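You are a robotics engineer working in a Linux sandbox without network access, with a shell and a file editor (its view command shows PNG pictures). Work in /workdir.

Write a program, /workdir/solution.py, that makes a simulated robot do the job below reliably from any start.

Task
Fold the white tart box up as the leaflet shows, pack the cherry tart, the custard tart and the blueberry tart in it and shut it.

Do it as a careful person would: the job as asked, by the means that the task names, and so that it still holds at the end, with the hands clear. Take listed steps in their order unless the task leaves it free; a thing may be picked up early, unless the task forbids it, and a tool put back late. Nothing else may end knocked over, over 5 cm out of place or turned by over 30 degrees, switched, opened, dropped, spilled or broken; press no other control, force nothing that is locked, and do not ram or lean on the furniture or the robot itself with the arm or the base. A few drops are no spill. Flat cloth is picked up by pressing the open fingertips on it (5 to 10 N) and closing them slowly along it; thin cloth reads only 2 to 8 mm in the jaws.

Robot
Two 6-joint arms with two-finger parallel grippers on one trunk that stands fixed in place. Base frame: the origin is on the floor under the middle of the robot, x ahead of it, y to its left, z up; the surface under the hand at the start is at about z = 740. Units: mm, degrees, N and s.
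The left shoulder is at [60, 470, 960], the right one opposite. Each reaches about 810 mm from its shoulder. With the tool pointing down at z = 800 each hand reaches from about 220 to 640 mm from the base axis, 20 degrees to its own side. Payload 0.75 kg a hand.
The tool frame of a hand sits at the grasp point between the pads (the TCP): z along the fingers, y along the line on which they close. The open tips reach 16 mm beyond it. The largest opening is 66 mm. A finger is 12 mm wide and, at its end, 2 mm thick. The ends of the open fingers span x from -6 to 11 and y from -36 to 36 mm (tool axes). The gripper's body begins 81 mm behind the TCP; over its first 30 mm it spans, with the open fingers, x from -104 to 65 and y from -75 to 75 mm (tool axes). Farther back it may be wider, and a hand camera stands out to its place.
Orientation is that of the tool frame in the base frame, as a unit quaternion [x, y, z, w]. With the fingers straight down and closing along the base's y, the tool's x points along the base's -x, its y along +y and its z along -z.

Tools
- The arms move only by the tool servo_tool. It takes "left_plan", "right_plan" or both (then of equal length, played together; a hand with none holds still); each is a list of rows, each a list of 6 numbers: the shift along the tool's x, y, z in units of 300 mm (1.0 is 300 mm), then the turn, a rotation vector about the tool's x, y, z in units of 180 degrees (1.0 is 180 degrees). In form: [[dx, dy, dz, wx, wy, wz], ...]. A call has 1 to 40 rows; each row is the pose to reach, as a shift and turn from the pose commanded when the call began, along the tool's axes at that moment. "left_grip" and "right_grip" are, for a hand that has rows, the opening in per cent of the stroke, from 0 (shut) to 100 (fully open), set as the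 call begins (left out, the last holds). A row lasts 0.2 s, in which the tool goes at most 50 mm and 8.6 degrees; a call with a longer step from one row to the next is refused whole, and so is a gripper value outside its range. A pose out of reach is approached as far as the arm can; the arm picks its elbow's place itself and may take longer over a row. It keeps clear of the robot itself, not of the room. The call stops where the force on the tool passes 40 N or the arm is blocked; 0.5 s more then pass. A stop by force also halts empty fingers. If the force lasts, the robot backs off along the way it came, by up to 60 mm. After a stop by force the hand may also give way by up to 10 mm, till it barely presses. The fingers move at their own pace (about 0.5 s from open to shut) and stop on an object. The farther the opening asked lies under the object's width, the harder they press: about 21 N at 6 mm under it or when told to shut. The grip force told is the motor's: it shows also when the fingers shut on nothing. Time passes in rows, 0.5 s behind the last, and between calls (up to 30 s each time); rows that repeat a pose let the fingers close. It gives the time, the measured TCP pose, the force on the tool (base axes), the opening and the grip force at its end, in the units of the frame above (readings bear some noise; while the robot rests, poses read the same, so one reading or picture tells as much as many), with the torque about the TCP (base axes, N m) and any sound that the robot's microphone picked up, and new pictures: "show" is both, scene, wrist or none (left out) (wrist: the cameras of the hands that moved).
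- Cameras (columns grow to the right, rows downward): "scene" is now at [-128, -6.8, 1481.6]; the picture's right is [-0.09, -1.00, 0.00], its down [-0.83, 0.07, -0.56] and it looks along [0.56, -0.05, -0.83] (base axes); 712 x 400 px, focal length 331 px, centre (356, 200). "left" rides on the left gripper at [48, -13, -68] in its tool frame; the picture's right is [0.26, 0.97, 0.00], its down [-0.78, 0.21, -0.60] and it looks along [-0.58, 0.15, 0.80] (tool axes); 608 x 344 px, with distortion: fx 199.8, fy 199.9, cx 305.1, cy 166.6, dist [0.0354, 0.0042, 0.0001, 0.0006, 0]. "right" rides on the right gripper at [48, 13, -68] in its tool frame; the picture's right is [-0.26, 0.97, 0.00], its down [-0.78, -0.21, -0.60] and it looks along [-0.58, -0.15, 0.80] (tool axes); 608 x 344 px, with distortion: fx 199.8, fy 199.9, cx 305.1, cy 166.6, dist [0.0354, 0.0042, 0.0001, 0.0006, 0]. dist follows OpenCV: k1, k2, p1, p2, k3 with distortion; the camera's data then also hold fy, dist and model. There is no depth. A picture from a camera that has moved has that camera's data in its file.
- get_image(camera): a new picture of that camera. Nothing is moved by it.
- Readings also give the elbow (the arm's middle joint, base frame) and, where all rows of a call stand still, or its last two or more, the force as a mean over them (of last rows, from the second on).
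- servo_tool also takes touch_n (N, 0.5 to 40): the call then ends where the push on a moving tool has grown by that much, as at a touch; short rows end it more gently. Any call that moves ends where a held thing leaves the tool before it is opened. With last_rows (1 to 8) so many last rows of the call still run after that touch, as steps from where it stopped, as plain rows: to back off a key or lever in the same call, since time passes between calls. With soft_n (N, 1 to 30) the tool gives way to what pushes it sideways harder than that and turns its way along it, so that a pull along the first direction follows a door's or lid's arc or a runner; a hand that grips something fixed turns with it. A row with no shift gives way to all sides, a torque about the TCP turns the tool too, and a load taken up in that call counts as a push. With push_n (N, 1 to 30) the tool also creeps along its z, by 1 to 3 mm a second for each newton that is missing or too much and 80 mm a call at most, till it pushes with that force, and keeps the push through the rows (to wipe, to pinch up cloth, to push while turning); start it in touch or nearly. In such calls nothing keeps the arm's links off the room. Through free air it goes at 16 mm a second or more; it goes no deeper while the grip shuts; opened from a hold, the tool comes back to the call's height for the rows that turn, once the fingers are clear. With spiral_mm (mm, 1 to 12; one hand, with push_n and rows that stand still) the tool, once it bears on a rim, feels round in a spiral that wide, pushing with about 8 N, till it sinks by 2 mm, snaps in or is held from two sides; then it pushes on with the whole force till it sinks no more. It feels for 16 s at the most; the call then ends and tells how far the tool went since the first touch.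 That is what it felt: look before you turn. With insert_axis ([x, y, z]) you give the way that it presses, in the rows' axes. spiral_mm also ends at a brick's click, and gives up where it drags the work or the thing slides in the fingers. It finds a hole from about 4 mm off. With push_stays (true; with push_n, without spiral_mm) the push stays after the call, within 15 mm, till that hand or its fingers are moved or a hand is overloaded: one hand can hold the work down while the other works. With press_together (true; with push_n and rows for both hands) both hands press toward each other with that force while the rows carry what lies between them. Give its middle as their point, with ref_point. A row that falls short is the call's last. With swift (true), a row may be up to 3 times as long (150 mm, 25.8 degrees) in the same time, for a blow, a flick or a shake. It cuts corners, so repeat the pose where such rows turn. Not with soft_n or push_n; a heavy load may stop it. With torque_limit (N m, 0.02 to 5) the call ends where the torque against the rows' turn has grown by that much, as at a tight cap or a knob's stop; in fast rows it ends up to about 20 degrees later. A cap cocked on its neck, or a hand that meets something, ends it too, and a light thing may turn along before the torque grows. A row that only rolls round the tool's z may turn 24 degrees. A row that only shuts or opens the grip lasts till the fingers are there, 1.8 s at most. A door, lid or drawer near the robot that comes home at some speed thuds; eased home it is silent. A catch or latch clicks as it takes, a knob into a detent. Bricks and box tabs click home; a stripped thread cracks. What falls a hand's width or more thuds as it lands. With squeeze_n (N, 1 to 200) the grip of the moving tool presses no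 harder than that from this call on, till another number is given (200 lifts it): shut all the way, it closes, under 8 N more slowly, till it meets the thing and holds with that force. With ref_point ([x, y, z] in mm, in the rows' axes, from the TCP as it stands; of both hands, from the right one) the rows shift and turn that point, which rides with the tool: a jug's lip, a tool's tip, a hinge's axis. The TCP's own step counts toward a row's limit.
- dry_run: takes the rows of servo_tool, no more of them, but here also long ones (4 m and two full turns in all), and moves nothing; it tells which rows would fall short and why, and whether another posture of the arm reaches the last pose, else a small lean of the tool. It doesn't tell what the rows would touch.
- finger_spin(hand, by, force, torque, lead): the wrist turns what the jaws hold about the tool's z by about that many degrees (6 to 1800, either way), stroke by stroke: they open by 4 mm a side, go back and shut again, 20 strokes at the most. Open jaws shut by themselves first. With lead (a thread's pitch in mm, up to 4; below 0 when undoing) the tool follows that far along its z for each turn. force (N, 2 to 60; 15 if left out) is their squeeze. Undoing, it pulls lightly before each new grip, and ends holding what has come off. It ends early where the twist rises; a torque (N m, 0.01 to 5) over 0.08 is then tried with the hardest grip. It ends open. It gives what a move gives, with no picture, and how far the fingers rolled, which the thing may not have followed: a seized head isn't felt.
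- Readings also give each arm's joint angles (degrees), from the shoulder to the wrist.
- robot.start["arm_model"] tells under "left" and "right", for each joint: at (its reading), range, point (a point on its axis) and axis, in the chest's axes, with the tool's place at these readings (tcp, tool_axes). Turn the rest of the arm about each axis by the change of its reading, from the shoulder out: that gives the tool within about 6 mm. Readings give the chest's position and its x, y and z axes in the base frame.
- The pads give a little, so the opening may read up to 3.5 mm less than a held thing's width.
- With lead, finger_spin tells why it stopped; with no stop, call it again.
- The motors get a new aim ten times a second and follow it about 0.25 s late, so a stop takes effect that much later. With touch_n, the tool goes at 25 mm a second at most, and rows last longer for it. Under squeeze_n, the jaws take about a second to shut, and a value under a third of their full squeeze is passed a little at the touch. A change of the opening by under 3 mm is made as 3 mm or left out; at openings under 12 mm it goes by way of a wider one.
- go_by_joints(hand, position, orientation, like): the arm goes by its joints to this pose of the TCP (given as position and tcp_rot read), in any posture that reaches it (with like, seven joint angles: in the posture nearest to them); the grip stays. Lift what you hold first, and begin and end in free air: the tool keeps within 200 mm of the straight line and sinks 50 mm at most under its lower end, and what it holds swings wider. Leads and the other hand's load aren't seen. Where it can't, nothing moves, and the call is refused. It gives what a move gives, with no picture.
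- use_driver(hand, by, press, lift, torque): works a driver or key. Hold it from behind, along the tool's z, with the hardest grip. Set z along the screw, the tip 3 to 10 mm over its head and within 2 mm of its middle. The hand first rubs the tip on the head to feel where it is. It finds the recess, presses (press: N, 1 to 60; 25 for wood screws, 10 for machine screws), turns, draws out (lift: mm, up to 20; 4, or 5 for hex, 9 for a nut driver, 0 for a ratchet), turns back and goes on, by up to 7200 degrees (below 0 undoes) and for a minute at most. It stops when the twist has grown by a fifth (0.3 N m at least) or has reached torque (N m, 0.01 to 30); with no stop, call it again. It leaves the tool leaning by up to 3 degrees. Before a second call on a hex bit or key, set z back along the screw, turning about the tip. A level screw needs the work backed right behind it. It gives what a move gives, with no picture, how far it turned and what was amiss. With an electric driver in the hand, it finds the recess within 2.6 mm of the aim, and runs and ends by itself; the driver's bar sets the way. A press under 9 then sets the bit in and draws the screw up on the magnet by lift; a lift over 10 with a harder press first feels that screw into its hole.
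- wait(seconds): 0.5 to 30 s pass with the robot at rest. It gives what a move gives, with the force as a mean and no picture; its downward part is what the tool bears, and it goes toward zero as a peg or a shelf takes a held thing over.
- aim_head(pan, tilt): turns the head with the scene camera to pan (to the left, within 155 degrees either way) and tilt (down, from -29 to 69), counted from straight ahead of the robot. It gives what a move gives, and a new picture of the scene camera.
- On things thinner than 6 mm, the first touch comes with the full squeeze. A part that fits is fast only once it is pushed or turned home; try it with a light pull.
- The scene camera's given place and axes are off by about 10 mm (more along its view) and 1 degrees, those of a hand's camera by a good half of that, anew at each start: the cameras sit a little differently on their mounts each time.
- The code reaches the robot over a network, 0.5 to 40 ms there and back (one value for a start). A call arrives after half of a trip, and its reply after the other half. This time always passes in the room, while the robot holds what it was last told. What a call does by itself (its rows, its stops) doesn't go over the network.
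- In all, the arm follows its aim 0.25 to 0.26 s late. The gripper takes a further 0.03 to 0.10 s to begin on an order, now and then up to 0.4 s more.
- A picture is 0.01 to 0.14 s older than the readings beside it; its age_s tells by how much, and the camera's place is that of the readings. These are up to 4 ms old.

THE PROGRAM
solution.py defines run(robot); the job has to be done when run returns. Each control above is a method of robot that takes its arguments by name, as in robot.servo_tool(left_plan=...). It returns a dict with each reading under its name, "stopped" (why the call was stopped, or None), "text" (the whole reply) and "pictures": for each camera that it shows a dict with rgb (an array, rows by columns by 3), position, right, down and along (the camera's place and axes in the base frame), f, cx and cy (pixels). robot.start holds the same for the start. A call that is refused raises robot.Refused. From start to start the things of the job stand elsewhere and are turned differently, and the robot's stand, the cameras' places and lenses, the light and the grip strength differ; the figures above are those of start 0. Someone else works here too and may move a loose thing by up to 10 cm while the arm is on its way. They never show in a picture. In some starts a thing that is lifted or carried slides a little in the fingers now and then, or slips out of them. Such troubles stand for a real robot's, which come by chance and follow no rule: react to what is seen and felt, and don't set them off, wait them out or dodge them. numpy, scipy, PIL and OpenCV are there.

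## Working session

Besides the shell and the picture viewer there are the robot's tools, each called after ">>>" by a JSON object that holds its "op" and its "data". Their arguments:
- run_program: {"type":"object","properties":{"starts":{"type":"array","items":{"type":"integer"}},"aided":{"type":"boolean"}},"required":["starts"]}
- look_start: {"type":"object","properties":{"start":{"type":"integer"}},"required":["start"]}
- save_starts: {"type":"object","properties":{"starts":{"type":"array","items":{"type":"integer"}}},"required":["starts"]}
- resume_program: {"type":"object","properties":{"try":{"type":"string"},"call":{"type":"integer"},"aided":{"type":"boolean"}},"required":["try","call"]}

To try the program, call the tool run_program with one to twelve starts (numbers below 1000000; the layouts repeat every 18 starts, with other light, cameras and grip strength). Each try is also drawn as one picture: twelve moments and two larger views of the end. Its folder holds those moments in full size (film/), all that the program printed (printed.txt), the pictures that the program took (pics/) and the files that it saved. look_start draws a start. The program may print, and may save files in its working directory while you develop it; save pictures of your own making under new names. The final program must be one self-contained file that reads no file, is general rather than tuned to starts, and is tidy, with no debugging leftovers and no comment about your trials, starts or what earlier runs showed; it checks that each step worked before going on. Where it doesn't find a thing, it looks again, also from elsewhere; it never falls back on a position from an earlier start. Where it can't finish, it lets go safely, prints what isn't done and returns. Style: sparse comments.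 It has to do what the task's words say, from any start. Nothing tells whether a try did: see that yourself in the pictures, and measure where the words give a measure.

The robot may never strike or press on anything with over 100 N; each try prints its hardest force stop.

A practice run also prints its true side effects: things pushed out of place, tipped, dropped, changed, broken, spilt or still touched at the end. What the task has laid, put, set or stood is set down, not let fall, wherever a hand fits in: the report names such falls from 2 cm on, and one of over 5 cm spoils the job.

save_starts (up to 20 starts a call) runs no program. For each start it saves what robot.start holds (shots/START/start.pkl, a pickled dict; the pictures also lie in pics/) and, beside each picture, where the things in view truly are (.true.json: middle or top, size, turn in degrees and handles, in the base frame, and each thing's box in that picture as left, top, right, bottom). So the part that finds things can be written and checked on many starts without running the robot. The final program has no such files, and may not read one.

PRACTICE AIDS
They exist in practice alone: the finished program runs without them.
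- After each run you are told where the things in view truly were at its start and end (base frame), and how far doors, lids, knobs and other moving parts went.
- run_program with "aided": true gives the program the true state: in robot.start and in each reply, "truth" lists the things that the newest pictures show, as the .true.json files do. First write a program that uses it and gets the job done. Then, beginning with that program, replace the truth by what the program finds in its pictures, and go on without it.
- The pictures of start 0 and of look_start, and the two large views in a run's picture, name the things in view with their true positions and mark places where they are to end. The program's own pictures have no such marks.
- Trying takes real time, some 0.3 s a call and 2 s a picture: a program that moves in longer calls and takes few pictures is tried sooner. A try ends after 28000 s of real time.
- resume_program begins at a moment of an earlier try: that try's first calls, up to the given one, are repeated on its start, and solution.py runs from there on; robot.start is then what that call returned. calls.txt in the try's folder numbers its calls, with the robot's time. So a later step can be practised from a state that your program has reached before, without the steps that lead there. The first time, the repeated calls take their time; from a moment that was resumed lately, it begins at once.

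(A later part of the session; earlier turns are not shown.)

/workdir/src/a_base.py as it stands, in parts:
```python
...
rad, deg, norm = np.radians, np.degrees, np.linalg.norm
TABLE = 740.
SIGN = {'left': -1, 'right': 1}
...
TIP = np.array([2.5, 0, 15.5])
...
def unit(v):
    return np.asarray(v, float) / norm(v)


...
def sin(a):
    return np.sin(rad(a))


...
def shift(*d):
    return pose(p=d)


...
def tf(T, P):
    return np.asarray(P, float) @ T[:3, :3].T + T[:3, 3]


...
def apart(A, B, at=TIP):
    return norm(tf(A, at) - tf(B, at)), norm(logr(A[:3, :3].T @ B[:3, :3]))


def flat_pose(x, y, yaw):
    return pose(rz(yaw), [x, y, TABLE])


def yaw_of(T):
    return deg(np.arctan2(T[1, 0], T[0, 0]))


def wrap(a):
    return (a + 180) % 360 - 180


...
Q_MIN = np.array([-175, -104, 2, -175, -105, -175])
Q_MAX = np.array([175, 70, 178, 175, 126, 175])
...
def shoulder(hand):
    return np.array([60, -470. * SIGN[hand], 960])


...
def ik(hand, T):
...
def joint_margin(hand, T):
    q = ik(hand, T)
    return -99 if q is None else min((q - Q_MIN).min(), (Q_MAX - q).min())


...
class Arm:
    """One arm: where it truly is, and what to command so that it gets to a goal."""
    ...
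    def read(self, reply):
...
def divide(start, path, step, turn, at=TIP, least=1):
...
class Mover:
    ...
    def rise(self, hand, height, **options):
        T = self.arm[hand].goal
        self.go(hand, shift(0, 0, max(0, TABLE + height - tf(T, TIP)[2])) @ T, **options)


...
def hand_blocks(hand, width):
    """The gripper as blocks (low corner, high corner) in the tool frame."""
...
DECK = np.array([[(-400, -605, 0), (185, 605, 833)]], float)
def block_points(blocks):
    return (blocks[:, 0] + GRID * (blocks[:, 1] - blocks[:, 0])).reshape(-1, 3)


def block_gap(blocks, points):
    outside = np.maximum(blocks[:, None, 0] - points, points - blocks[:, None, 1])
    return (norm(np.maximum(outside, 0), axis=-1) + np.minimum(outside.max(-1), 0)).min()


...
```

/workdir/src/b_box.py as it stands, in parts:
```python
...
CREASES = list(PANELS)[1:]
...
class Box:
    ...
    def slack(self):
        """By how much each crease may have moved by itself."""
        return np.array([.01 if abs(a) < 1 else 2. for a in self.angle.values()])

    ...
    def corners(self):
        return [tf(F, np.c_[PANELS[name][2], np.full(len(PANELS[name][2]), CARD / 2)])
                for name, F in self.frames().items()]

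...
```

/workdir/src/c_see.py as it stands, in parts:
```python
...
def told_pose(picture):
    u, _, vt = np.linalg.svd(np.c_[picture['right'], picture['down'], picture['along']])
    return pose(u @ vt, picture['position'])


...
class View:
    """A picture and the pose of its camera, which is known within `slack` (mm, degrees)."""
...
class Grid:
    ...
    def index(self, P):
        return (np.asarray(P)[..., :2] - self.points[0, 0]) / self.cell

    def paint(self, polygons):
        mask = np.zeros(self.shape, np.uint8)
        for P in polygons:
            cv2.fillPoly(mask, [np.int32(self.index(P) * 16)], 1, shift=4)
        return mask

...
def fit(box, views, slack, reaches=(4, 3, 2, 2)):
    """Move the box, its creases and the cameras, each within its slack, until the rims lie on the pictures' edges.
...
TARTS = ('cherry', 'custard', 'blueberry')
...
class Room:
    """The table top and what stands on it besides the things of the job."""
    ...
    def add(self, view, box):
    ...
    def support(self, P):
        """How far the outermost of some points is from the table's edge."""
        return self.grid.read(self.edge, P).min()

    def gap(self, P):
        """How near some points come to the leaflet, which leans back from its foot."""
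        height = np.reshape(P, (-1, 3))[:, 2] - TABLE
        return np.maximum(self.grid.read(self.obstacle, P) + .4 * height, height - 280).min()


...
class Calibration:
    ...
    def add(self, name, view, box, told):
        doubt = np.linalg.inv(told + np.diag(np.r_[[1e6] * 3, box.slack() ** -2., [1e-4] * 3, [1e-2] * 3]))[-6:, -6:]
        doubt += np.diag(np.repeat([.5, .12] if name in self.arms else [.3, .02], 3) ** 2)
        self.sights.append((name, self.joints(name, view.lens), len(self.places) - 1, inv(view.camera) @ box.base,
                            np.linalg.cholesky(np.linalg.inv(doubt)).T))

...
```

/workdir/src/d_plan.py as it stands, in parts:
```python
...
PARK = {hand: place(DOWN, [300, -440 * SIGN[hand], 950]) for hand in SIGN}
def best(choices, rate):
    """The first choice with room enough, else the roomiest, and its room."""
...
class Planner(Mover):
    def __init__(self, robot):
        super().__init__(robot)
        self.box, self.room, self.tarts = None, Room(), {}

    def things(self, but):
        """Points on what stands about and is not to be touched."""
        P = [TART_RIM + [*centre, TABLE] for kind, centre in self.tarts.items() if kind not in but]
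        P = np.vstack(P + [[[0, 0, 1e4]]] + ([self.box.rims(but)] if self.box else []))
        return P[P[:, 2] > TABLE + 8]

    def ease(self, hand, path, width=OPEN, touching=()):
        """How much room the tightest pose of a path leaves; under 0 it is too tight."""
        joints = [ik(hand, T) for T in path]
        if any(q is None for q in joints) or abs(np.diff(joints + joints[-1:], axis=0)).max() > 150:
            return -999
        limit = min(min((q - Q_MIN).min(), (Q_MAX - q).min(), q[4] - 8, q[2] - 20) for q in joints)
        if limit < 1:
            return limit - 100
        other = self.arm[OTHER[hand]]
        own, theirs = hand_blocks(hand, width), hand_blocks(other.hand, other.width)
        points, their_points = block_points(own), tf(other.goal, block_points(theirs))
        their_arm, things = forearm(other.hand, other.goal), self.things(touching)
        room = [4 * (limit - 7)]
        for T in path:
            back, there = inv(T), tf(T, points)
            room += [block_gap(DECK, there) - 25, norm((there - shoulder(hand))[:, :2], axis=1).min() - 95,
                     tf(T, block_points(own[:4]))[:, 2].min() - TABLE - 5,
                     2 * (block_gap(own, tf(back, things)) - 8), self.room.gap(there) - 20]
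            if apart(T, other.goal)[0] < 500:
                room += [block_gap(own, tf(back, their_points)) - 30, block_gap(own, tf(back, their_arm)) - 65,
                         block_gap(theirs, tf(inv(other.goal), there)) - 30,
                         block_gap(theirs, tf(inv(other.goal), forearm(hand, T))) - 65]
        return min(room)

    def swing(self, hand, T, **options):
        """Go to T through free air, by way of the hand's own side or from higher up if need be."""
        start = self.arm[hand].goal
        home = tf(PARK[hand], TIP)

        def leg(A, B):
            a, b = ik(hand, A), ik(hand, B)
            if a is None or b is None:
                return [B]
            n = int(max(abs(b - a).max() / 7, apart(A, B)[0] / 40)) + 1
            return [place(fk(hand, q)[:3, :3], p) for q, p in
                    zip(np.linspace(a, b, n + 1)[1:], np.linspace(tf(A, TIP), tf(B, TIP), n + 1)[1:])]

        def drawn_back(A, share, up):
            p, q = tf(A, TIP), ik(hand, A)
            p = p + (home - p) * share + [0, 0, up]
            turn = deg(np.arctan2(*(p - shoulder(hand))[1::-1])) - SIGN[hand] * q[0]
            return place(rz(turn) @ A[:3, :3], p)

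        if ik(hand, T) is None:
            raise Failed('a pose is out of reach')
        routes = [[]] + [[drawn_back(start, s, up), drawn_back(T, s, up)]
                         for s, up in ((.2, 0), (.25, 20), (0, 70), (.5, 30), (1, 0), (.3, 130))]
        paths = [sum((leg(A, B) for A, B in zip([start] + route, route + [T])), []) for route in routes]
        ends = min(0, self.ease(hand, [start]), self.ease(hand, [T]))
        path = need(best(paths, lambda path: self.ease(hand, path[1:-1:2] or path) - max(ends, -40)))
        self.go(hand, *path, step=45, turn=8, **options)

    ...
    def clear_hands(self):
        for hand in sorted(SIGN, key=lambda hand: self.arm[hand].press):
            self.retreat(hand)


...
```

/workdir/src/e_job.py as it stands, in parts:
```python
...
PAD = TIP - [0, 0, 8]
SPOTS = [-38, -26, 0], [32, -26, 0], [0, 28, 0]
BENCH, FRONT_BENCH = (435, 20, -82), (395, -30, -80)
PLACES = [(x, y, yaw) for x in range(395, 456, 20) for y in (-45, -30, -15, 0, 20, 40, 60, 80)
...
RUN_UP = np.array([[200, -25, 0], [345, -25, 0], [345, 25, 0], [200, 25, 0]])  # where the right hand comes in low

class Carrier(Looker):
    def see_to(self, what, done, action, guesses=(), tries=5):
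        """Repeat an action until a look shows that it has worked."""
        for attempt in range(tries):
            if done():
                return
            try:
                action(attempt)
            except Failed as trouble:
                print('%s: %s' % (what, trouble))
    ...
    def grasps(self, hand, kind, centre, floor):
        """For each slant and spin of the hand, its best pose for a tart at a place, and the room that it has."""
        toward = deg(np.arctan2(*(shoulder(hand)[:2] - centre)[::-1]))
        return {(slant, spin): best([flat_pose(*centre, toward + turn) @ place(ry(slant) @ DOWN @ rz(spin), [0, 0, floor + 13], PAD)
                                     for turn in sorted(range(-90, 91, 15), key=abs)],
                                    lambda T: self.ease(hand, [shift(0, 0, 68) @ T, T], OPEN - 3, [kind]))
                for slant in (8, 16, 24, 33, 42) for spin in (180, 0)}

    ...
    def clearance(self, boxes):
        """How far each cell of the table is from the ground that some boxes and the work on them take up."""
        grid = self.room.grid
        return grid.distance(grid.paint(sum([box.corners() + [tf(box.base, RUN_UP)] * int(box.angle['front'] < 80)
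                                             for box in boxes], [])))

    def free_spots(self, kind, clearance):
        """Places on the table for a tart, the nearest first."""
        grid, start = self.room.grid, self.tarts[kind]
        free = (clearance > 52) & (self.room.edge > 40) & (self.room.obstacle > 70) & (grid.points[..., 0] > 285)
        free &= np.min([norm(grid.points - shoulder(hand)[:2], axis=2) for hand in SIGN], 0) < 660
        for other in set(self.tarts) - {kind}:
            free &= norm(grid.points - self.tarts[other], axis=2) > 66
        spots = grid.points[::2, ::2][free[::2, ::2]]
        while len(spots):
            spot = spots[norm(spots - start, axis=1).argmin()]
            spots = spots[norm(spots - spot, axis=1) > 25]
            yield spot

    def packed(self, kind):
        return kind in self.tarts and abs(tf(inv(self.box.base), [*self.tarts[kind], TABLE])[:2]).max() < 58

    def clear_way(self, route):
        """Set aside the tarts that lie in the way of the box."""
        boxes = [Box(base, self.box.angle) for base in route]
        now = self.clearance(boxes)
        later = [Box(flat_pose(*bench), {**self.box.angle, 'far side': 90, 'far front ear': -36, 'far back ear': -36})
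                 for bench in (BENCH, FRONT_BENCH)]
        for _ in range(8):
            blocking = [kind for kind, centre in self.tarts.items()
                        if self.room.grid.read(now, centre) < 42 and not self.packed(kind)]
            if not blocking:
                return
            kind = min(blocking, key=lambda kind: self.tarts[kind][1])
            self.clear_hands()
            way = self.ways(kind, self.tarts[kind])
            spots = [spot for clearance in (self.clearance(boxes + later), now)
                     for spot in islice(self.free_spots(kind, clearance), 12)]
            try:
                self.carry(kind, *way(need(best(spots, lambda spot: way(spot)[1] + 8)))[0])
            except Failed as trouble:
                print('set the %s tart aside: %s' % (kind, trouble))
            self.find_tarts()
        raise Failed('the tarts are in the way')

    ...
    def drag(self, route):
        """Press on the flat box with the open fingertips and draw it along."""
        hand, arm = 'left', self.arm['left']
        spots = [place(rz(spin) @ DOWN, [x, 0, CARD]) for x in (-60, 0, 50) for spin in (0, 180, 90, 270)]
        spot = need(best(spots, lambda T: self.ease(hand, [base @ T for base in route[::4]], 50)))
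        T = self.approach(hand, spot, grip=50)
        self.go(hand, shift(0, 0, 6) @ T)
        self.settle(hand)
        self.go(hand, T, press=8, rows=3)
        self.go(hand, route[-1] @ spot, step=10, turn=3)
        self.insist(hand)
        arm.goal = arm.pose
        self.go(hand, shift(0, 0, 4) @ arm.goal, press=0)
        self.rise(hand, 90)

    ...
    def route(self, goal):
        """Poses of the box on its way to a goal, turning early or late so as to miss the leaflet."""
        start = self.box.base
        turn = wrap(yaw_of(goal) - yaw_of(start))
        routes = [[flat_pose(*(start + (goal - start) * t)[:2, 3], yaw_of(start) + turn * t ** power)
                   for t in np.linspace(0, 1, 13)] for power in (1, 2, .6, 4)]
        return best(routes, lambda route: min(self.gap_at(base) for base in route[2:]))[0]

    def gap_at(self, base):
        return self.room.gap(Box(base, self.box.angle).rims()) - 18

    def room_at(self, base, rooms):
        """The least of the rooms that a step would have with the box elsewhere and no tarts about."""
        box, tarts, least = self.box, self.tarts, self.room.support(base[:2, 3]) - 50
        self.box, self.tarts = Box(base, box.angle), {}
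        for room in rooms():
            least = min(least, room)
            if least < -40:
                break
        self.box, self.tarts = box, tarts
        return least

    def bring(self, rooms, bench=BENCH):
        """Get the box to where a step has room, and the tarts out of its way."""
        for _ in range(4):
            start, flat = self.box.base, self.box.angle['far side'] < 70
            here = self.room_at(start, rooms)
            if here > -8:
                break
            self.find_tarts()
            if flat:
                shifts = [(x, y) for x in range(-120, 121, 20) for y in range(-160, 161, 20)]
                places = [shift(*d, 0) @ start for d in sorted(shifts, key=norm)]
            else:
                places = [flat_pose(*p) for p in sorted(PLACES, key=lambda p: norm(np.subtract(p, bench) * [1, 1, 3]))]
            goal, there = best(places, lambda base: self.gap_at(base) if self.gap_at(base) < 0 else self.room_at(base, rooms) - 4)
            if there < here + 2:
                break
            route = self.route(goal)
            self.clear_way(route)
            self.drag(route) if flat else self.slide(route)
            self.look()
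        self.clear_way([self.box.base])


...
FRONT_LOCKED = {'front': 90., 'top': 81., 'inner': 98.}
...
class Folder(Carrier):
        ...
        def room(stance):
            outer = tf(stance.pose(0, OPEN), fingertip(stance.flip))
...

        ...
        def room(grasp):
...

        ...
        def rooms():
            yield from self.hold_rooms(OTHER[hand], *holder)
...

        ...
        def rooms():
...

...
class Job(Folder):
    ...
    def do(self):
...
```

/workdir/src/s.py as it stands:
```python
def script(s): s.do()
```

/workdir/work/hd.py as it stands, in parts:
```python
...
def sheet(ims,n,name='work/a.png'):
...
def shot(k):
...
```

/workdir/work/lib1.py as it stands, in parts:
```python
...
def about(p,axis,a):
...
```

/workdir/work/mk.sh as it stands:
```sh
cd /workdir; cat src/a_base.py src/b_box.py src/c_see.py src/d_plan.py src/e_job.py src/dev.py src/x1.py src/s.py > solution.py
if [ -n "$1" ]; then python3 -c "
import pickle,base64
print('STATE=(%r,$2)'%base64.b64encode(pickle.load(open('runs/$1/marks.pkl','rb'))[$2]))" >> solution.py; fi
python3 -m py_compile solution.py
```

```bash
cd /workdir && cat > work/fake.py <<'E'
import sys,types
exec(open('work/hd.py').read())
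for f in ('d_plan','e_job'): exec(compile(open('/workdir/src/%s.py'%f).read(),'/workdir/src/%s.py'%f,'exec'))
class Q(Job):
    def __init__(s,k):
        st,b,T=shot(k); s.arm={h:Arm(h) for h in SIGN}; s.box=b; s.clicks=0; s.room=Room(); s.out=[]; s.worst={}; s.what='start'
        for h,a in s.arm.items(): a.goal=PARK[h]; a.width=66; a.grip_force=0; a.q=ik(h,a.goal)
        p=st['pictures']['scene']; v=View(p,told_pose(p),(15,1.5)); fit(Box(b.base),[v],np.r_[[.001]*3,b.slack()],(12,8,4,3,2)); s.room.add(v,b)
        s.true={n:np.array(T[n+' tart']['centre'][:2]) for n in TARTS}; s.tarts={}
    def wait(s,t): pass
    def anchor(s,h): pass
    def find_blank(s): pass
    def survey(s,n): s.clear_hands()
    def view(s,n): pass
    def look(s,*a): pass
    def follow(s,b,*a): return 1,s.box
    def peek(s,*a): pass
    def spot_tarts(s,*a): return dict(s.true)
    def settle(s,*a): pass
    def insist(s,*a,**k): pass
    def check_held(s,*a): pass
    def set_down(s,h,k,T): super().set_down(h,k,T); s.true[k]=s.tarts[k]
    def carry(s,kind,hand,pick,put):
        s.out.append('%s:%s(%.0f,%.0f)%d/%d'%(kind[:2],hand[0],*tf(put,PAD)[:2],*[round(deg(np.arccos(-T[2,2]))) for T in (pick,put)])); super().carry(kind,hand,pick,put)
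    def moved(s,r,t): s.box.base=r[-1]; s.out.append('%s[%.0f %.0f %.0f g%.0f]'%(t,*r[-1][:2,3],yaw_of(r[-1]),min(s.gap_at(b) for b in r)+18))
    def slide(s,r): super().slide(r); s.moved(r,'')
    def drag(s,r): super().drag(r); s.moved(r,'drag')
    def see_to(s,what,*a,**k): s.what=what; s.out.append(''.join(w[0] for w in what.split()[2:]).upper()); super().see_to(what,*a,**k)
    def lift_edge(s,h,n,q): super().lift_edge(h,n,q); s.box.angle.update({'inner':18} if n=='top' else {n:28})
    def fold_over(s,h,n,a,t): super().fold_over(h,n,a,t); s.box.angle[n]=93 if a>130 else 60
    def twist_ear(s,h,n): super().twist_ear(h,n); s.box.angle[n]=87
    def lift_lid(s): super().lift_lid(); s.box.angle['back']=18
    def shut(s): s.what='shut'; super().shut()
    def go(s,h,*path,grip=None,press=None,squeeze_n=None,**k):
        a=s.arm[h]
        if grip is not None: a.width=max(grip,52 if s.what and squeeze_n and 7<squeeze_n<15 and grip>35 and False else 0)
        if press is not None: a.press=press
        for T in divide(a.goal,path,30,10):
            q=ik(h,T)
            if q is None: raise RuntimeError('reach '+s.what)
            P=tf(T,block_points(hand_blocks(h,a.width)))
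            for t,m in (('j',min((q-Q_MIN).min(),(Q_MAX-q).min(),q[4]-8,q[2]-20)-3),('deck',block_gap(DECK,P)-12),('leaf',s.room.gap(P)-10)):
                if m<s.worst.get((s.what,t),0): s.worst[s.what,t]=m
        a.goal=T; a.q=q
def ev(k):
    t=time.time(); s=Q(k)
    try: s.do()
    except (Failed,RuntimeError) as e: s.out.append('FAILED %s'%e)
    return '%d t%.0f '%(k,time.time()-t)+' '.join(s.out)+'\n      '+str({'%s %s'%k:round(v) for k,v in s.worst.items()})
if __name__=='__main__':
    import multiprocessing as mp
    for r in mp.Pool(2).imap(ev,[int(a) for a in sys.argv[1:]] or range(18)): print(r,flush=True)
E
OMP_NUM_THREADS=1 timeout 550 python3 work/fake.py 8 3 2>&1 | tail -30
```

```text
                 ~~~~^^^^^^^^^^^^^^^^^^^^^^^^^^^^^^^^^^^^^^^^^^^^^^^^^^^^^^^^^^^^^^^^^^^^^^^^^^^^^^^^^^^^^^
                                            self.ease(hand, [route[0] @ T], 40, ['far side']))))
                                            ^^^^^^^^^^^^^^^^^^^^^^^^^^^^^^^^^^^^^^^^^^^^^^^^^^^
  File "/workdir/src/d_plan.py", line 13, in best
    room = rate(choice)
  File "/workdir/src/e_job.py", line 176, in <lambda>
    grasp = need(best(grasps, lambda T: min(self.ease(hand, [base @ T for base in route[::4]], 40, PANELS),
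                                            ~~~~~~~~~^^^^^^^^^^^^^^^^^^^^^^^^^^^^^^^^^^^^^^^^^^^^^^^^^^^^^
  File "/workdir/src/d_plan.py", line 50, in ease
    their_arm, things = forearm(other.hand, other.goal), self.things(touching)
                                                         ~~~~~~~~~~~^^^^^^^^^^
  File "/workdir/src/d_plan.py", line 36, in things
    P = np.vstack(P + [[[0, 0, 1e4]]] + ([self.box.rims(but)] if self.box else []))
                                          ~~~~~~~~~~~~~^^^^^
  File "b_box", line 84, in rims
    return _nx.concatenate(arrs, 0, dtype=dtype, casting=casting)
           ~~~~~~~~~~~~~~~^^^^^^^^^^^^^^^^^^^^^^^^^^^^^^^^^^^^^^^
ValueError: need at least one array to concatenate
"""

The above exception was the direct cause of the following exception:

Traceback (most recent call last):
  File "/workdir/work/fake.py", line 52, in <module>
    for r in mp.Pool(2).imap(ev,[int(a) for a in sys.argv[1:]] or range(18)): print(r,flush=True)
             ~~~~~~~~~~~~~~~^^^^^^^^^^^^^^^^^^^^^^^^^^^^^^^^^^^^^^^^^^^^^^^^
ValueError: need at least one array to concatenate
```

```bash
cd /workdir && sed -i -E 's/, (0|30|40|50|OPEN), PANELS\)/, \1, CREASES)/' src/e_job.py && grep -c "CREASES)" src/e_job.py; OMP_NUM_THREADS=1 timeout 550 python3 work/fake.py 8 3 2>&1 | tail -12
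```

```text
6
8 t6 FS drag[377 25 -94 g86] cu:r(560,-340)8/8 [435 20 -82 g96] NS IW FFE [395 -30 -82 g96] [395 -30 -82 g143] [395 -30 -82 g143] [395 -30 -82 g143] NFE FW FBE NBE FW NW [435 20 -82 g141] F BW CT ch:r(404,54)33/33 CT cu:r(414,-15)8/8 BT bl:r(463,24)24/24
      {}
3 t11 FS cu:r(350,-350)8/8 ch:r(290,-380)16/16 drag[382 94 -107 g1000] [435 20 -82 g1000] NS IW FFE [395 -30 -82 g1000] [395 -30 -82 g1000] [395 -30 -82 g1000] [395 -30 -82 g1000] NFE FW FBE NBE FW NW [435 20 -82 g1000] F BW CT ch:r(404,54)33/33 CT cu:r(414,-15)8/8 BT bl:r(463,24)24/24
      {}
```

```bash
cd /workdir && python3 - <<'E'
def sub(f,a,b,n=1):
    s=open(f).read(); assert a in s,(f,a); open(f,'w').write(s.replace(a,b,n))
sub('src/e_job.py','''with the box elsewhere and no tarts about."""
        box, tarts, least = self.box, self.tarts, self.room.support(base[:2, 3]) - 50
        self.box, self.tarts = Box(base, box.angle), {}
        for room in rooms():
            least = min(least, room)
            if least < -40:
                break
        self.box, self.tarts = box, tarts
        return least
''','''with the box elsewhere, and no tart or other hand about."""
        box, least = self.box, self.room.support(base[:2, 3]) - 50
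        self.box, self.alone = Box(base, box.angle), True
        for room in rooms():
            least = min(least, room)
            if least < -40:
                break
        self.box, self.alone = box, False
        return least
''')
sub('src/d_plan.py',"""        self.box, self.room, self.tarts = None, Room(), {}
""","""        self.box, self.room, self.tarts = None, Room(), {}
        self.alone = False
""")
sub('src/d_plan.py',"for kind, centre in self.tarts.items() if kind not in but]","for kind, centre in self.tarts.items() if not (kind in but or self.alone)]")
sub('src/d_plan.py',"            if apart(T, other.goal)[0] < 500:","            if apart(T, other.goal)[0] < 500 and not self.alone:")
E
cat > work/q1.py <<'E'
__name__='x'
exec(open('work/fake.py').read())
s=Q(8)
s.box.angle.update({'near side':90,'far side':90,'near wing':93,'far wing':93,'flap':60,**FRONT_LOCKED,'back':42,'near back ear':87,'far back ear':87,'near front ear':90,'far front ear':90})
for P in ((435,20,-82),(415,-15,-82),(395,-30,-82)):
  s.box.base=flat_pose(*P); s.tarts={}; print(P)
  for i,sp in enumerate(tf(s.box.base,SPOTS)[:,:2]):
    for h in SIGN:
        g=s.grasps(h,'x',sp,3); print(i,h,{k:round(v[1]) for k,v in g.items()})
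    s.tarts[i]=sp
E
OMP_NUM_THREADS=1 python3 work/q1.py
```

```text
(435, 20, -82)
0 left {(8, 180): -5, (8, 0): -11, (16, 180): -14, (16, 0): -14, (24, 180): -16, (24, 0): -17, (33, 180): -16, (33, 0): -29, (42, 180): -24, (42, 0): -30}Traceback (most recent call last):
  File "/workdir/work/q1.py", line 9, in <module>
    g=s.grasps(h,'x',sp,3); print(i,h,{k:round(v[1]) for k,v in g.items()})
  File "/workdir/src/e_job.py", line 31, in grasps
    return {(slant, spin): best([flat_pose(*centre, toward + turn) @ place(ry(slant) @ DOWN @ rz(spin), [0, 0, floor + 13], PAD)
                           ~~~~^^^^^^^^^^^^^^^^^^^^^^^^^^^^^^^^^^^^^^^^^^^^^^^^^^^^^^^^^^^^^^^^^^^^^^^^^^^^^^^^^^^^^^^^^^^^^^^^^
                                 for turn in sorted(range(-90, 91, 15), key=abs)],
                                 ^^^^^^^^^^^^^^^^^^^^^^^^^^^^^^^^^^^^^^^^^^^^^^^^^
                                lambda T: self.ease(hand, [shift(0, 0, 68) @ T, T], OPEN - 3, [kind]))
                                ^^^^^^^^^^^^^^^^^^^^^^^^^^^^^^^^^^^^^^^^^^^^^^^^^^^^^^^^^^^^^^^^^^^^^^
  File "/workdir/src/d_plan.py", line 13, in best
    room = rate(choice)
  File "/workdir/src/e_job.py", line 33, in <lambda>
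    lambda T: self.ease(hand, [shift(0, 0, 68) @ T, T], OPEN - 3, [kind]))
              ~~~~~~~~~^^^^^^^^^^^^^^^^^^^^^^^^^^^^^^^^^^^^^^^^^^^^^^^^^^
  File "/workdir/src/d_plan.py", line 58, in ease
    if apart(T, other.goal)[0] < 500 and not self.alone:
                                             ^^^^^^^^^^
AttributeError: 'Q' object has no attribute 'alone'
```

```bash
cd /workdir && sed -i "s/s.clicks=0;/s.clicks=0; s.alone=False;/" work/fake.py && sed -i "s/print(i,h,{k:round(v\[1\]) for k,v in g.items()})/print(i,h,[round(v[1]) for k,v in g.items()])/" work/q1.py && OMP_NUM_THREADS=1 python3 work/q1.py
```

```text
(435, 20, -82)
0 left [-5, -11, -14, -14, -16, -17, -16, -29, -24, -30]
0 right [-101, -23, -12, -11, -12, -12, -8, -16, -17, -34]
1 left [-4, -4, 3, 5, 9, 0, 1, -10, 1, -33]
1 right [-5, -12, -15, -15, -16, -18, -27, -29, -34, -38]
2 left [1, 1, 8, 7, 5, 4, 1, -4, -17, -17]
2 right [-999, -999, -5, -5, 3, -2, 1, -5, -21, -19]
(415, -15, -82)
0 left [-8, -11, -12, -13, -13, -20, -19, -27, -21, -27]
0 right [-1, -1, 5, 5, 1, 1, 2, -16, -14, -33]
1 left [-13, -13, -1, 0, 1, 1, 5, -13, -3, -32]
1 right [-5, -11, -14, -15, -16, -19, -28, -28, -34, -33]
2 left [-9, -6, 3, -6, 1, 2, 2, -5, -13, -18]
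2 right [9, 9, 6, 9, 4, 5, 1, -5, -18, -20]
(395, -30, -82)
0 left [-9, -9, -11, -13, -16, -19, -21, -25, -23, -29]
0 right [3, 4, 5, 6, 1, 1, 3, -17, -12, -37]
1 left [-18, -14, -2, 1, 3, 3, 7, -14, 4, -34]
1 right [-5, -12, -15, -15, -16, -18, -27, -29, -33, -33]
2 left [-9, -7, 0, -8, 0, 2, 1, -5, -19, -19]
2 right [8, 12, 6, 9, 3, 5, 1, -5, -17, -19]
```

```bash
cd /workdir && sed -i "s/BENCH, FRONT_BENCH = (435, 20, -82)/BENCH, FRONT_BENCH = (435, -15, -82)/" src/e_job.py && OMP_NUM_THREADS=1 timeout 570 python3 work/fake.py 2>&1 | tail -42
```

```text
0 t8 FS cu:l(670,240)42/42 ch:l(310,510)8/8 bl:l(320,580)42/42 [435 0 -76 g29] NS IW FFE [395 -30 -82 g92] NFE FW FBE NBE FW NW [435 -15 -82 g86] F BW [435 -15 -76 g106] CT ch:l(401,16)8/8 CT cu:l(418,-52)24/24 BT bl:l(462,-8)24/24
      {}
1 t4 FS ch:r(370,-360)8/8 NS IW FFE NFE FW FBE NBE FW NW F BW CT ch:r(366,80)24/24 CT cu:r(358,10)8/8 BT bl:r(415,36)16/16
      {}
2 t4 FS cu:r(360,-320)8/8 NS IW FFE [395 -30 -82 g80] NFE FW FBE NBE FW NW [435 -15 -82 g101] F BW CT ch:r(404,19)8/8 CT cu:r(414,-50)8/8 BT bl:r(463,-11)8/8
      {'fold the near side deck': -1}
3 t12 FS cu:r(350,-350)8/8 ch:r(290,-380)16/16 drag[382 94 -107 g1000] bl:r(560,-380)8/8 [435 0 -76 g1000] NS IW FFE [395 -30 -82 g1000] NFE FW FBE NBE FW NW [435 -15 -82 g1000] F BW CT ch:r(404,19)8/8 CT cu:r(414,-50)8/8 BT bl:r(463,-11)8/8
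      {}
4 t9 FS bl:r(290,-350)8/8 ch:r(380,-390)8/8 drag[377 45 -99 g164] [435 0 -76 g142] NS IW FFE [395 -30 -82 g142] NFE FW FBE NBE FW NW [435 -15 -82 g193] F BW CT ch:r(404,19)8/8 CT cu:r(414,-50)8/8 BT bl:r(463,-11)8/8
      {}
5 t6 FS bl:l(570,60)24/24 ch:r(620,-150)24/24 bl:l(590,80)24/24 [435 0 -76 g59] NS IW FFE [395 -30 -82 g71] NFE FW FBE NBE FW NW [435 -15 -82 g72] F BW [435 -15 -76 g86] CT ch:r(401,16)24/24 CT cu:l(418,-52)24/24 BT bl:l(462,-8)24/24
      {}
6 t6 FS cu:r(360,-300)8/8 [435 0 -76 g1000] NS IW FFE ch:r(300,-270)8/8 [395 -30 -82 g1000] NFE FW FBE NBE FW NW [435 -15 -88 g1000] F BW CT ch:r(408,22)16/16 CT cu:r(410,-48)8/8 BT bl:r(463,-14)24/24
      {}
7 t6 FS bl:l(660,200)33/33 cu:r(650,-200)24/24 ch:r(620,-280)8/8 [435 0 -76 g35] NS IW FFE [395 -30 -82 g103] NFE FW FBE NBE FW NW [435 -15 -82 g96] F BW [435 -15 -76 g117] CT ch:r(401,16)16/16 CT cu:r(418,-52)24/24 BT bl:l(462,-8)24/24
      {}
8 t6 FS drag[377 25 -94 g86] cu:r(560,-380)8/8 [435 0 -76 g106] NS IW FFE [395 -30 -82 g121] NFE FW FBE NBE FW NW [435 -15 -82 g146] F BW CT ch:r(404,19)8/8 CT cu:r(414,-50)8/8 BT bl:r(463,-11)8/8
      {}
9 t6 FS ch:r(640,-190)24/24 cu:l(600,110)24/24 [435 0 -76 g64] NS IW FFE [395 -30 -82 g64] NFE FW FBE NBE FW NW [435 -15 -82 g64] F BW [435 -30 -76 g79] CT ch:r(401,1)24/24 CT cu:l(418,-67)33/33 BT bl:l(462,-23)24/24
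      {}
10 t6 FS cu:r(370,-360)8/8 drag[407 34 -89 g102] [435 0 -76 g86] NS IW FFE ch:r(310,-280)8/8 [395 -30 -82 g86] NFE FW FBE NBE FW NW [435 -15 -88 g144] F BW CT ch:r(408,22)16/16 CT cu:r(410,-48)8/8 BT bl:r(463,-14)16/16
      {}
11 t6 FS cu:r(640,-240)16/16 ch:r(610,-310)8/8 [435 0 -76 g53] NS IW FFE [395 -30 -82 g53] NFE FW FBE NBE FW NW [435 -15 -82 g54] F BW [415 -15 -76 g68] CT ch:r(381,16)8/8 CT cu:r(398,-52)16/8 BT bl:l(442,-8)24/24
      {}
12 t7 FS cu:r(290,-360)8/8 drag[377 12 -93 g1000] bl:r(560,-380)8/8 [435 0 -76 g1000] NS IW FFE [395 -30 -82 g1000] NFE FW FBE NBE FW NW [435 -15 -82 g1000] F BW CT ch:r(404,19)8/8 CT cu:r(414,-50)8/8 BT bl:r(463,-11)8/8
      {}
13 t4 FS bl:r(620,-290)8/8 NS IW ch:r(300,-260)8/8 [435 -15 -82 g124] FFE cu:r(350,-320)8/8 [395 -30 -82 g124] NFE FW FBE NBE FW NW [435 -15 -82 g169] F BW CT ch:r(404,19)8/8 CT cu:r(414,-50)8/8 BT bl:r(463,-11)8/8
      {}
14 t12 FS drag[366 113 -119 g1000] ch:r(370,-360)8/8 cu:r(580,-240)8/8 [435 0 -76 g1000] NS IW FFE [395 -30 -82 g1000] NFE FW FBE NBE FW NW [435 -15 -88 g1000] F BW CT ch:r(408,22)16/16 CT cu:r(410,-48)8/8 BT bl:r(463,-14)33/33
      {'fold the far side j': 0}
15 t19 FS drag[379 209 -46 g12] cu:r(650,-190)24/24 bl:l(620,150)24/24 [435 0 -76 g46] NS IW FFE [395 -30 -82 g46] NFE FW FBE NBE FW NW [435 -15 -82 g50] F BW [415 -15 -76 g61] CT ch:r(381,16)42/33 CT cu:r(398,-52)24/16 BT bl:l(442,-8)24/24
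      {}
16 t30 FS cu:l(300,630)42/42 bl:l(350,690)8/8 ch:l(290,720)8/8 [435 40 -70 g27] NS IW [415 -30 -70 g114] FFE [395 -15 -82 g143] NFE FW [435 0 -82 g109] FBE NBE FW NW F BW CT ch:l(404,34)8/8 CT cu:l(414,-35)24/24 FAILED reach pack the custard tart
      {}
```

```bash
cd /workdir && cat > work/q2.py <<'E'
import sys
A=sys.argv[1:]
__name__='x'
exec(open('work/fake.py').read())
ims=[]
class D(Q):
    def clear_way(s,route):
        if len(route)>1 and s.box.angle['far side']>70 and not hasattr(s,'im'):
            g=s.room.grid; boxes=[Box(b,s.box.angle) for b in route]
            later=[Box(flat_pose(*b),s.box.angle) for b in (BENCH,FRONT_BENCH)]
            im=np.zeros(g.shape+(3,),np.uint8); im[s.room.edge>0]=(150,90,50); im[s.room.edge>40]=(190,120,70); im[s.room.obstacle<70]=(90,90,90); im[s.room.obstacle<0]=(40,40,40)
            for m,c in ((g.paint([c for b in later for c in b.corners()]),(120,200,120)),(g.paint([c for b in boxes for c in b.corners()]),(220,220,220))): im[m>0]=c
            im=cv2.resize(im,None,fx=3,fy=3,interpolation=0); px=lambda p:tuple(np.int32(g.index(p)*3+1))
            for h in SIGN:
                for r in (620,680): cv2.circle(im,px(shoulder(h)),int(r*.6),(0,0,255),1)
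            for c in s.true0.values(): cv2.circle(im,px(c),16,(0,200,255),-1)
            for b in (route[0],route[-1]):
                for c in Box(b,s.box.angle).corners(): cv2.polylines(im,[np.array([px(p) for p in c])],True,(0,0,0),1)
            a,b=px([150,-450]),px([800,750]); s.im=np.ascontiguousarray(im[a[1]:b[1],a[0]:b[0]].transpose(1,0,2)[::-1,::-1]); raise RuntimeError
        super().clear_way(route)
for k in map(int,A):
    s=D(k); s.true0=dict(s.true)
    try: s.do()
    except RuntimeError: pass
    cv2.putText(s.im,str(k),(10,30),0,1,(0,255,255),2); ims.append(s.im)
sheet(ims,2)
E
OMP_NUM_THREADS=1 python3 work/q2.py 0 5 7 15 16 17
```

```text
(no output)
```

View /workdir/work/a.png

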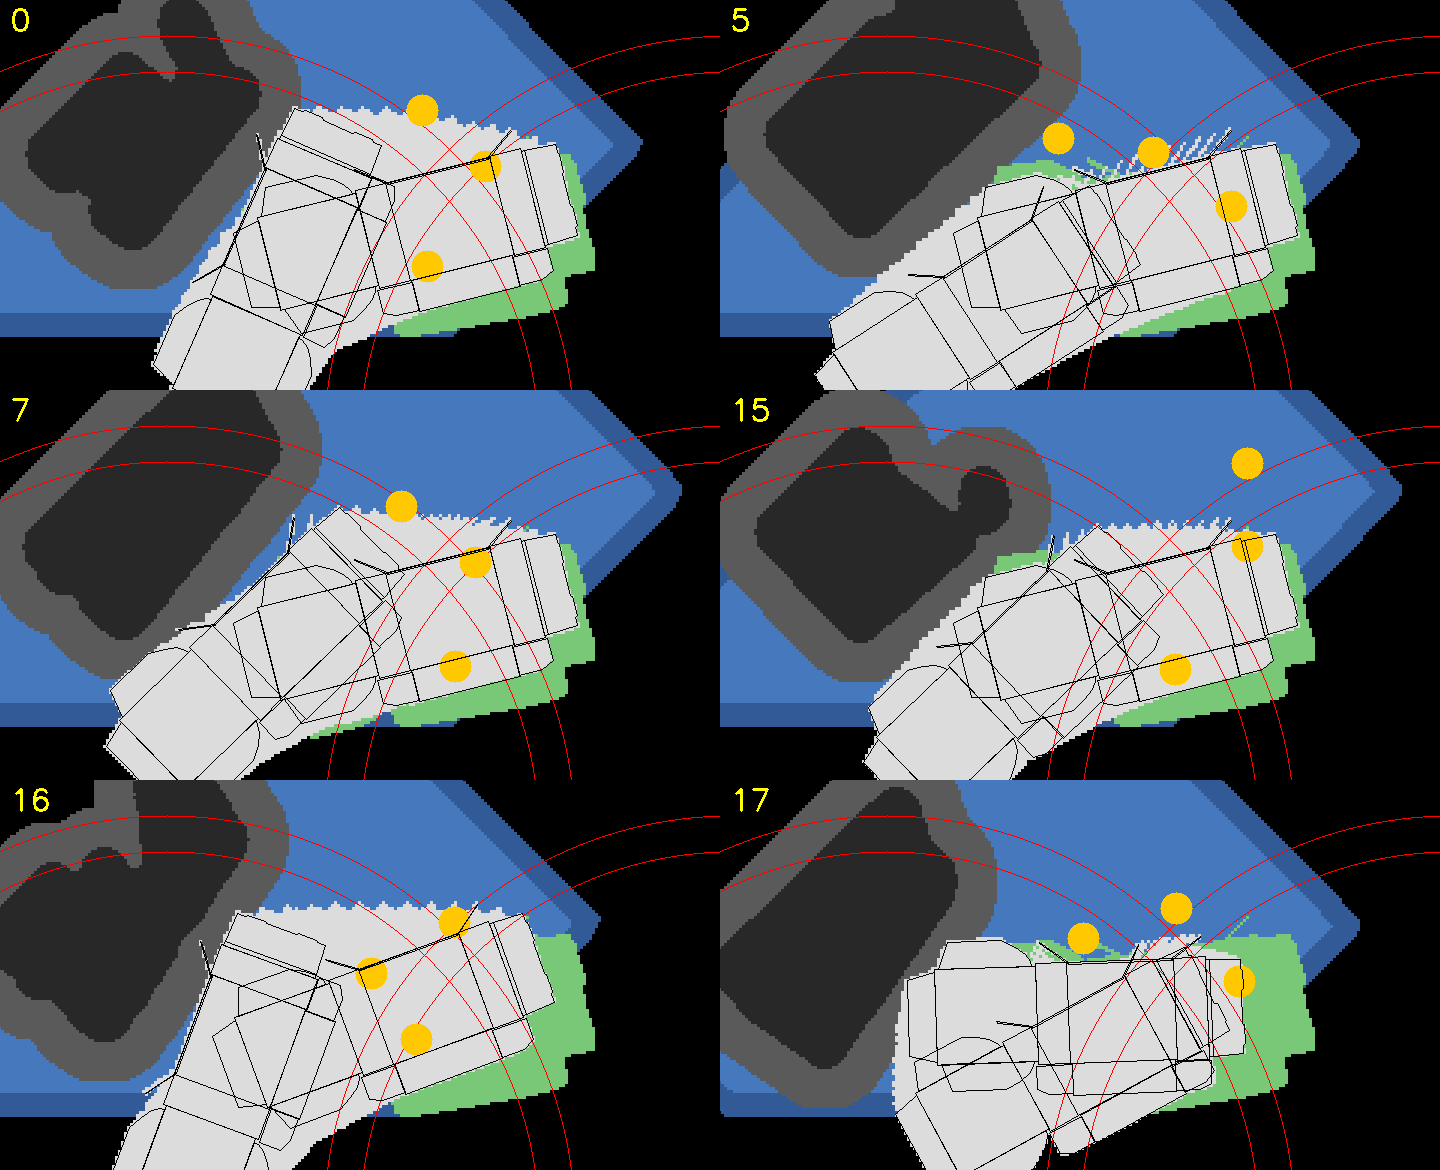

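```bash
cd /workdir && python3 - <<'E'
def sub(f,a,b,n=1):
    s=open(f).read(); assert a in s,(f,a); open(f,'w').write(s.replace(a,b,n))
sub('src/a_base.py',"""        T = self.arm[hand].goal
        self.go(hand, shift(0, 0, max(0, TABLE + height - tf(T, TIP)[2])) @ T, **options)
""","""        \"\"\"Go up, and toward the shoulder as far as the arm's reach asks for.\"\"\"
        T = self.arm[hand].goal
        inward, up = unit(shoulder(hand)[:2] - T[:2, 3]), max(0, TABLE + height - tf(T, TIP)[2])
        for back in (0, 5, 10, 20, 35):
            above = shift(*inward * back, up) @ T
            if joint_margin(hand, above) > 0 and ik(hand, above)[2] > 22:
                break
        self.go(hand, above, **options)
""")
sub('src/e_job.py',"""        \"\"\"Poses of the box on its way to a goal, turning early or late so as to miss the leaflet.\"\"\"
        start = self.box.base
        turn = wrap(yaw_of(goal) - yaw_of(start))
        routes = [[flat_pose(*(start + (goal - start) * t)[:2, 3], yaw_of(start) + turn * t ** power)
                   for t in np.linspace(0, 1, 13)] for power in (1, 2, .6, 4)]
        return best(routes, lambda route: min(self.gap_at(base) for base in route[2:]))[0]
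""","""        \"\"\"Poses of the box on its way to a goal, near the robot and clear of the leaflet.\"\"\"
        start = self.box.base
        turn = wrap(yaw_of(goal) - yaw_of(start))
        routes = [[flat_pose(*(start + (goal - start) * t)[:2, 3] - [dip * sin(180 * t), 0], yaw_of(start) + turn * t ** power)
                   for t in np.linspace(0, 1, 17)] for dip in abs(turn) * np.array([1.4, .7, 0]) for power in (.6, 1, 2, 4)]
        return best(routes, lambda route: min(min(self.gap_at(base), self.room.support(base[:2, 3]) - 55,
                                                  base[0, 3] - min(335, start[0, 3])) for base in route[2:]))[0]
""")
sub('src/e_job.py',"[tf(box.base, RUN_UP)] * int(box.angle['front'] < 80)","[tf(box.base, RUN_UP)] * int(box.angle['near front ear'] > 78 > box.angle['front'])")
sub('src/e_job.py',"""        later = [Box(flat_pose(*bench), {**self.box.angle, 'far side': 90, 'far front ear': -36, 'far back ear': -36})
                 for bench in (BENCH, FRONT_BENCH)]
""","""        sides_up = {'far side': 90, 'far front ear': -36, 'far back ear': -36, 'near side': 90}
        later = [Box(flat_pose(*BENCH), sides_up), Box(flat_pose(*FRONT_BENCH), {**sides_up, 'near front ear': 90})]
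""")
sub('src/e_job.py',"self.room.grid.read(now, centre) < 42","self.room.grid.read(now, centre) < 38")
sub('src/e_job.py',"""        free = (clearance > 52) & (self.room.edge > 40) & (self.room.obstacle > 70) & (grid.points[..., 0] > 285)
        free &= np.min([norm(grid.points - shoulder(hand)[:2], axis=2) for hand in SIGN], 0) < 660
""","""        reach = lambda P: np.min([norm(P - shoulder(hand)[:2], axis=-1) for hand in SIGN], 0)
        free = ((clearance > 48) & (self.room.edge > 38) & (self.room.obstacle > 65) & (reach(grid.points) < 700)
                & (grid.points[..., 0] > 285) & (grid.points[..., 1] < 330))
""")
sub('src/e_job.py',"""        spots = grid.points[::2, ::2][free[::2, ::2]]
        while len(spots):
            spot = spots[norm(spots - start, axis=1).argmin()]
""","""        spots = grid.points[free]
        while len(spots):
            spot = spots[(norm(spots - start, axis=1) + 2 * np.maximum(reach(spots) - 600, 0)).argmin()]
""")
sub('src/e_job.py',"norm(grid.points - self.tarts[other], axis=2) > 66","norm(grid.points - self.tarts[other], axis=2) > 63")
sub('src/e_job.py',"self.go(hand, route[-1] @ spot, step=10, turn=3)","self.go(hand, route[-1] @ spot, step=10, turn=3)")
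sub('src/e_job.py',"""            goal, there = best(places, lambda base: self.gap_at(base) if self.gap_at(base) < 0 else self.room_at(base, rooms) - 4)
""","""            goal, there = best([base for base in places if self.gap_at(base) > 0], lambda base: self.room_at(base, rooms) - 4)
""")
E
OMP_NUM_THREADS=1 timeout 570 python3 work/fake.py 0 5 7 9 11 15 16 17 2>&1 | sed 's/ NFE FW FBE NBE FW NW//' | tail -22
```

```text
0 t6 FS cu:r(595,-210)16/16 ch:r(545,-255)8/8 [435 0 -76 g29] NS IW FFE [395 -30 -82 g92] [435 -15 -82 g86] F BW [435 -15 -76 g106] CT ch:r(401,16)16/16 CT cu:r(418,-52)8/8 BT bl:l(462,-8)42/33 FAILED reach pack the blueberry tart
      {}
5 t6 FS ch:r(585,-220)8/8 bl:l(560,75)24/24 [435 0 -76 g66] NS IW FFE [395 -30 -82 g71] [435 -15 -82 g72] F BW [435 -15 -76 g86] CT ch:r(401,16)16/16 CT cu:l(418,-52)24/24 BT bl:l(462,-8)24/24
      {}
7 t6 FS cu:r(595,-210)16/16 ch:r(545,-255)8/8 [435 0 -76 g31] NS IW FFE [395 -30 -82 g103] [435 -15 -82 g96] F BW [435 -15 -76 g117] CT ch:r(401,16)16/16 CT cu:r(418,-52)8/8 BT bl:l(462,-8)33/33 FAILED reach pack the blueberry tart
      {}
9 t6 FS ch:r(595,-210)8/8 cu:l(575,95)16/16 [435 0 -76 g64] NS IW FFE [395 -30 -82 g64] [435 -15 -82 g64] F BW [435 -30 -76 g79] CT ch:r(401,1)8/8 CT cu:l(418,-67)33/33 BT bl:l(462,-23)24/24
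      {}
11 t6 FS cu:r(585,-220)8/8 ch:l(560,75)33/33 [435 0 -76 g53] NS IW FFE [395 -30 -82 g53] [435 -15 -82 g54] F BW [415 -15 -76 g68] CT ch:l(381,16)16/8 CT cu:r(398,-52)8/8 BT bl:l(442,-8)24/24
      {}
15 t6 FS drag[379 209 -46 g12] cu:r(595,-210)8/8 bl:r(545,-255)8/8 [435 0 -76 g46] NS IW FFE [395 -30 -82 g46] [435 -15 -82 g50] F BW [415 -15 -76 g61] CT ch:r(381,16)42/33 CT cu:r(398,-52)8/8 BT bl:r(442,-8)8/8
      {}
16 t25 FS cu:r(590,-175)33/33 bl:l(605,180)16/16 ch:l(615,245)8/8 [435 40 -70 g27] NS IW cu:r(625,-145)24/24 [415 -30 -70 g114] FFE [395 -15 -82 g143] NFE FW [435 0 -82 g109] FBE NBE FW NW F BW CT ch:l(404,34)8/8 CT cu:r(414,-35)24/16 BT bl:l(463,4)16/16
      {}
pack the cherry tart: a hand finds no room for its work
pack the cherry tart: a hand finds no room for its work
pack the cherry tart: a hand finds no room for its work
pack the cherry tart: a hand finds no room for its work
pack the cherry tart: a hand finds no room for its work
pack the cherry tart: a hand finds no room for its work
17 t131 FS bl:l(575,165)8/8 drag[356 114 -61 g102] cu:r(590,-190)8/8 bl:l(615,210)8/8 [455 40 -88 g22] NS IW [435 -15 -82 g22] FFE [395 -30 -82 g96] [455 -15 -88 g67] F BW [435 -15 -76 g93] CT FAILED could not pack the cherry tart
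      {'fold the near side j': -1}
```

```bash
cd /workdir && python3 - <<'E'
def sub(f,a,b,n=1):
    s=open(f).read(); assert a in s,(f,a); open(f,'w').write(s.replace(a,b,n))
sub('src/d_plan.py',"self.ease(hand, path[1:-1:2] or path) - max(ends, -40)","self.ease(hand, path[:-1] or path) - max(ends, -40)")
sub('src/e_job.py',"""        reach = lambda P: np.min([norm(P - shoulder(hand)[:2], axis=-1) for hand in SIGN], 0)
""","")
sub('src/e_job.py',"(reach(grid.points) < 700)","(stretch(grid.points) < 655)")
sub('src/e_job.py',"np.maximum(reach(spots) - 600, 0)","np.maximum(stretch(spots) - 600, 0)")
sub('src/e_job.py',"""class Carrier(Looker):
""","""def stretch(P):
    return np.min([norm(P - shoulder(hand)[:2], axis=-1) for hand in SIGN], 0)


class Carrier(Looker):
""")
sub('src/e_job.py',"""        for _ in range(8):
            blocking = [kind for kind, centre in self.tarts.items()
                        if self.room.grid.read(now, centre) < 38 and not self.packed(kind)]
            if not blocking:
                return
            kind = min(blocking, key=lambda kind: self.tarts[kind][1])
""","""        early = self.box.angle['far side'] > 70 > self.box.angle['near side']
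        remote = [kind for kind, centre in self.tarts.items() if early and stretch(centre) > 662]
        for _ in range(9):
            blocking = [kind for kind, centre in self.tarts.items()
                        if self.room.grid.read(now, centre) < 38 and not self.packed(kind)]
            if not blocking + remote:
                return
            kind = min(blocking, key=lambda kind: self.tarts[kind][1]) if blocking else remote[0]
            remote = [other for other in remote if other != kind]
""")
sub('src/e_job.py','"""Set aside the tarts that lie in the way of the box."""','"""Set aside the tarts that lie in the way of the box, or that its walls would put out of reach."""')
E
OMP_NUM_THREADS=1 timeout 570 python3 work/fake.py 0 7 15 17 14 2>&1 | sed 's/ NFE FW FBE NBE FW NW//' | tail -22; bash work/mk.sh
```

```text
0 t6 FS cu:r(595,-210)16/16 ch:r(545,-255)8/8 bl:l(630,150)42/42 [435 0 -76 g29] NS IW FFE [395 -30 -82 g92] [435 -15 -82 g86] F BW [435 -15 -76 g106] CT ch:r(401,16)16/16 CT cu:r(418,-52)8/8 BT bl:l(462,-8)24/24
      {}
7 t6 FS cu:r(595,-210)16/16 ch:r(545,-255)8/8 bl:l(630,230)33/33 [435 0 -76 g31] NS IW FFE [395 -30 -82 g103] [435 -15 -82 g96] F BW [435 -15 -76 g117] CT ch:r(401,16)16/16 CT cu:r(418,-52)8/8 BT bl:l(462,-8)24/24
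      {}
15 t7 FS drag[379 209 -46 g12] cu:r(595,-210)8/8 bl:r(545,-255)8/8 ch:r(615,-150)42/42 [435 0 -76 g46] NS IW FFE [395 -30 -82 g46] [435 -15 -82 g50] F BW [415 -15 -76 g61] CT ch:r(381,16)24/24 CT cu:r(398,-52)8/8 BT bl:r(442,-8)8/8
      {}
17 t66 FS bl:l(575,165)8/8 drag[356 114 -61 g102] cu:r(590,-190)8/8 bl:l(615,210)8/8 ch:r(570,-250)42/42 [455 40 -88 g22] NS IW [435 -15 -82 g22] FFE [395 -30 -82 g96] [455 -15 -88 g67] F BW [435 -15 -76 g93] CT ch:r(401,16)16/16 CT cu:r(418,-52)8/8 BT bl:l(462,-8)24/24
      {'fold the near side j': -1}
14 t11 FS drag[366 113 -119 g1000] cu:r(525,-260)8/8 bl:r(600,-210)33/33 [435 0 -76 g1000] NS IW FFE ch:r(365,-290)8/8 [395 -30 -82 g1000] [435 -15 -88 g1000] F BW CT ch:r(408,22)16/16 CT cu:r(410,-48)8/8 BT bl:r(463,-14)16/16
      {'fold the far side j': 0}
```

```bash
cd /workdir
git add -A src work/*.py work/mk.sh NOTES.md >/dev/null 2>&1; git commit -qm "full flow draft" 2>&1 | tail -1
```

```text
bash: line 204: git: command not found
```

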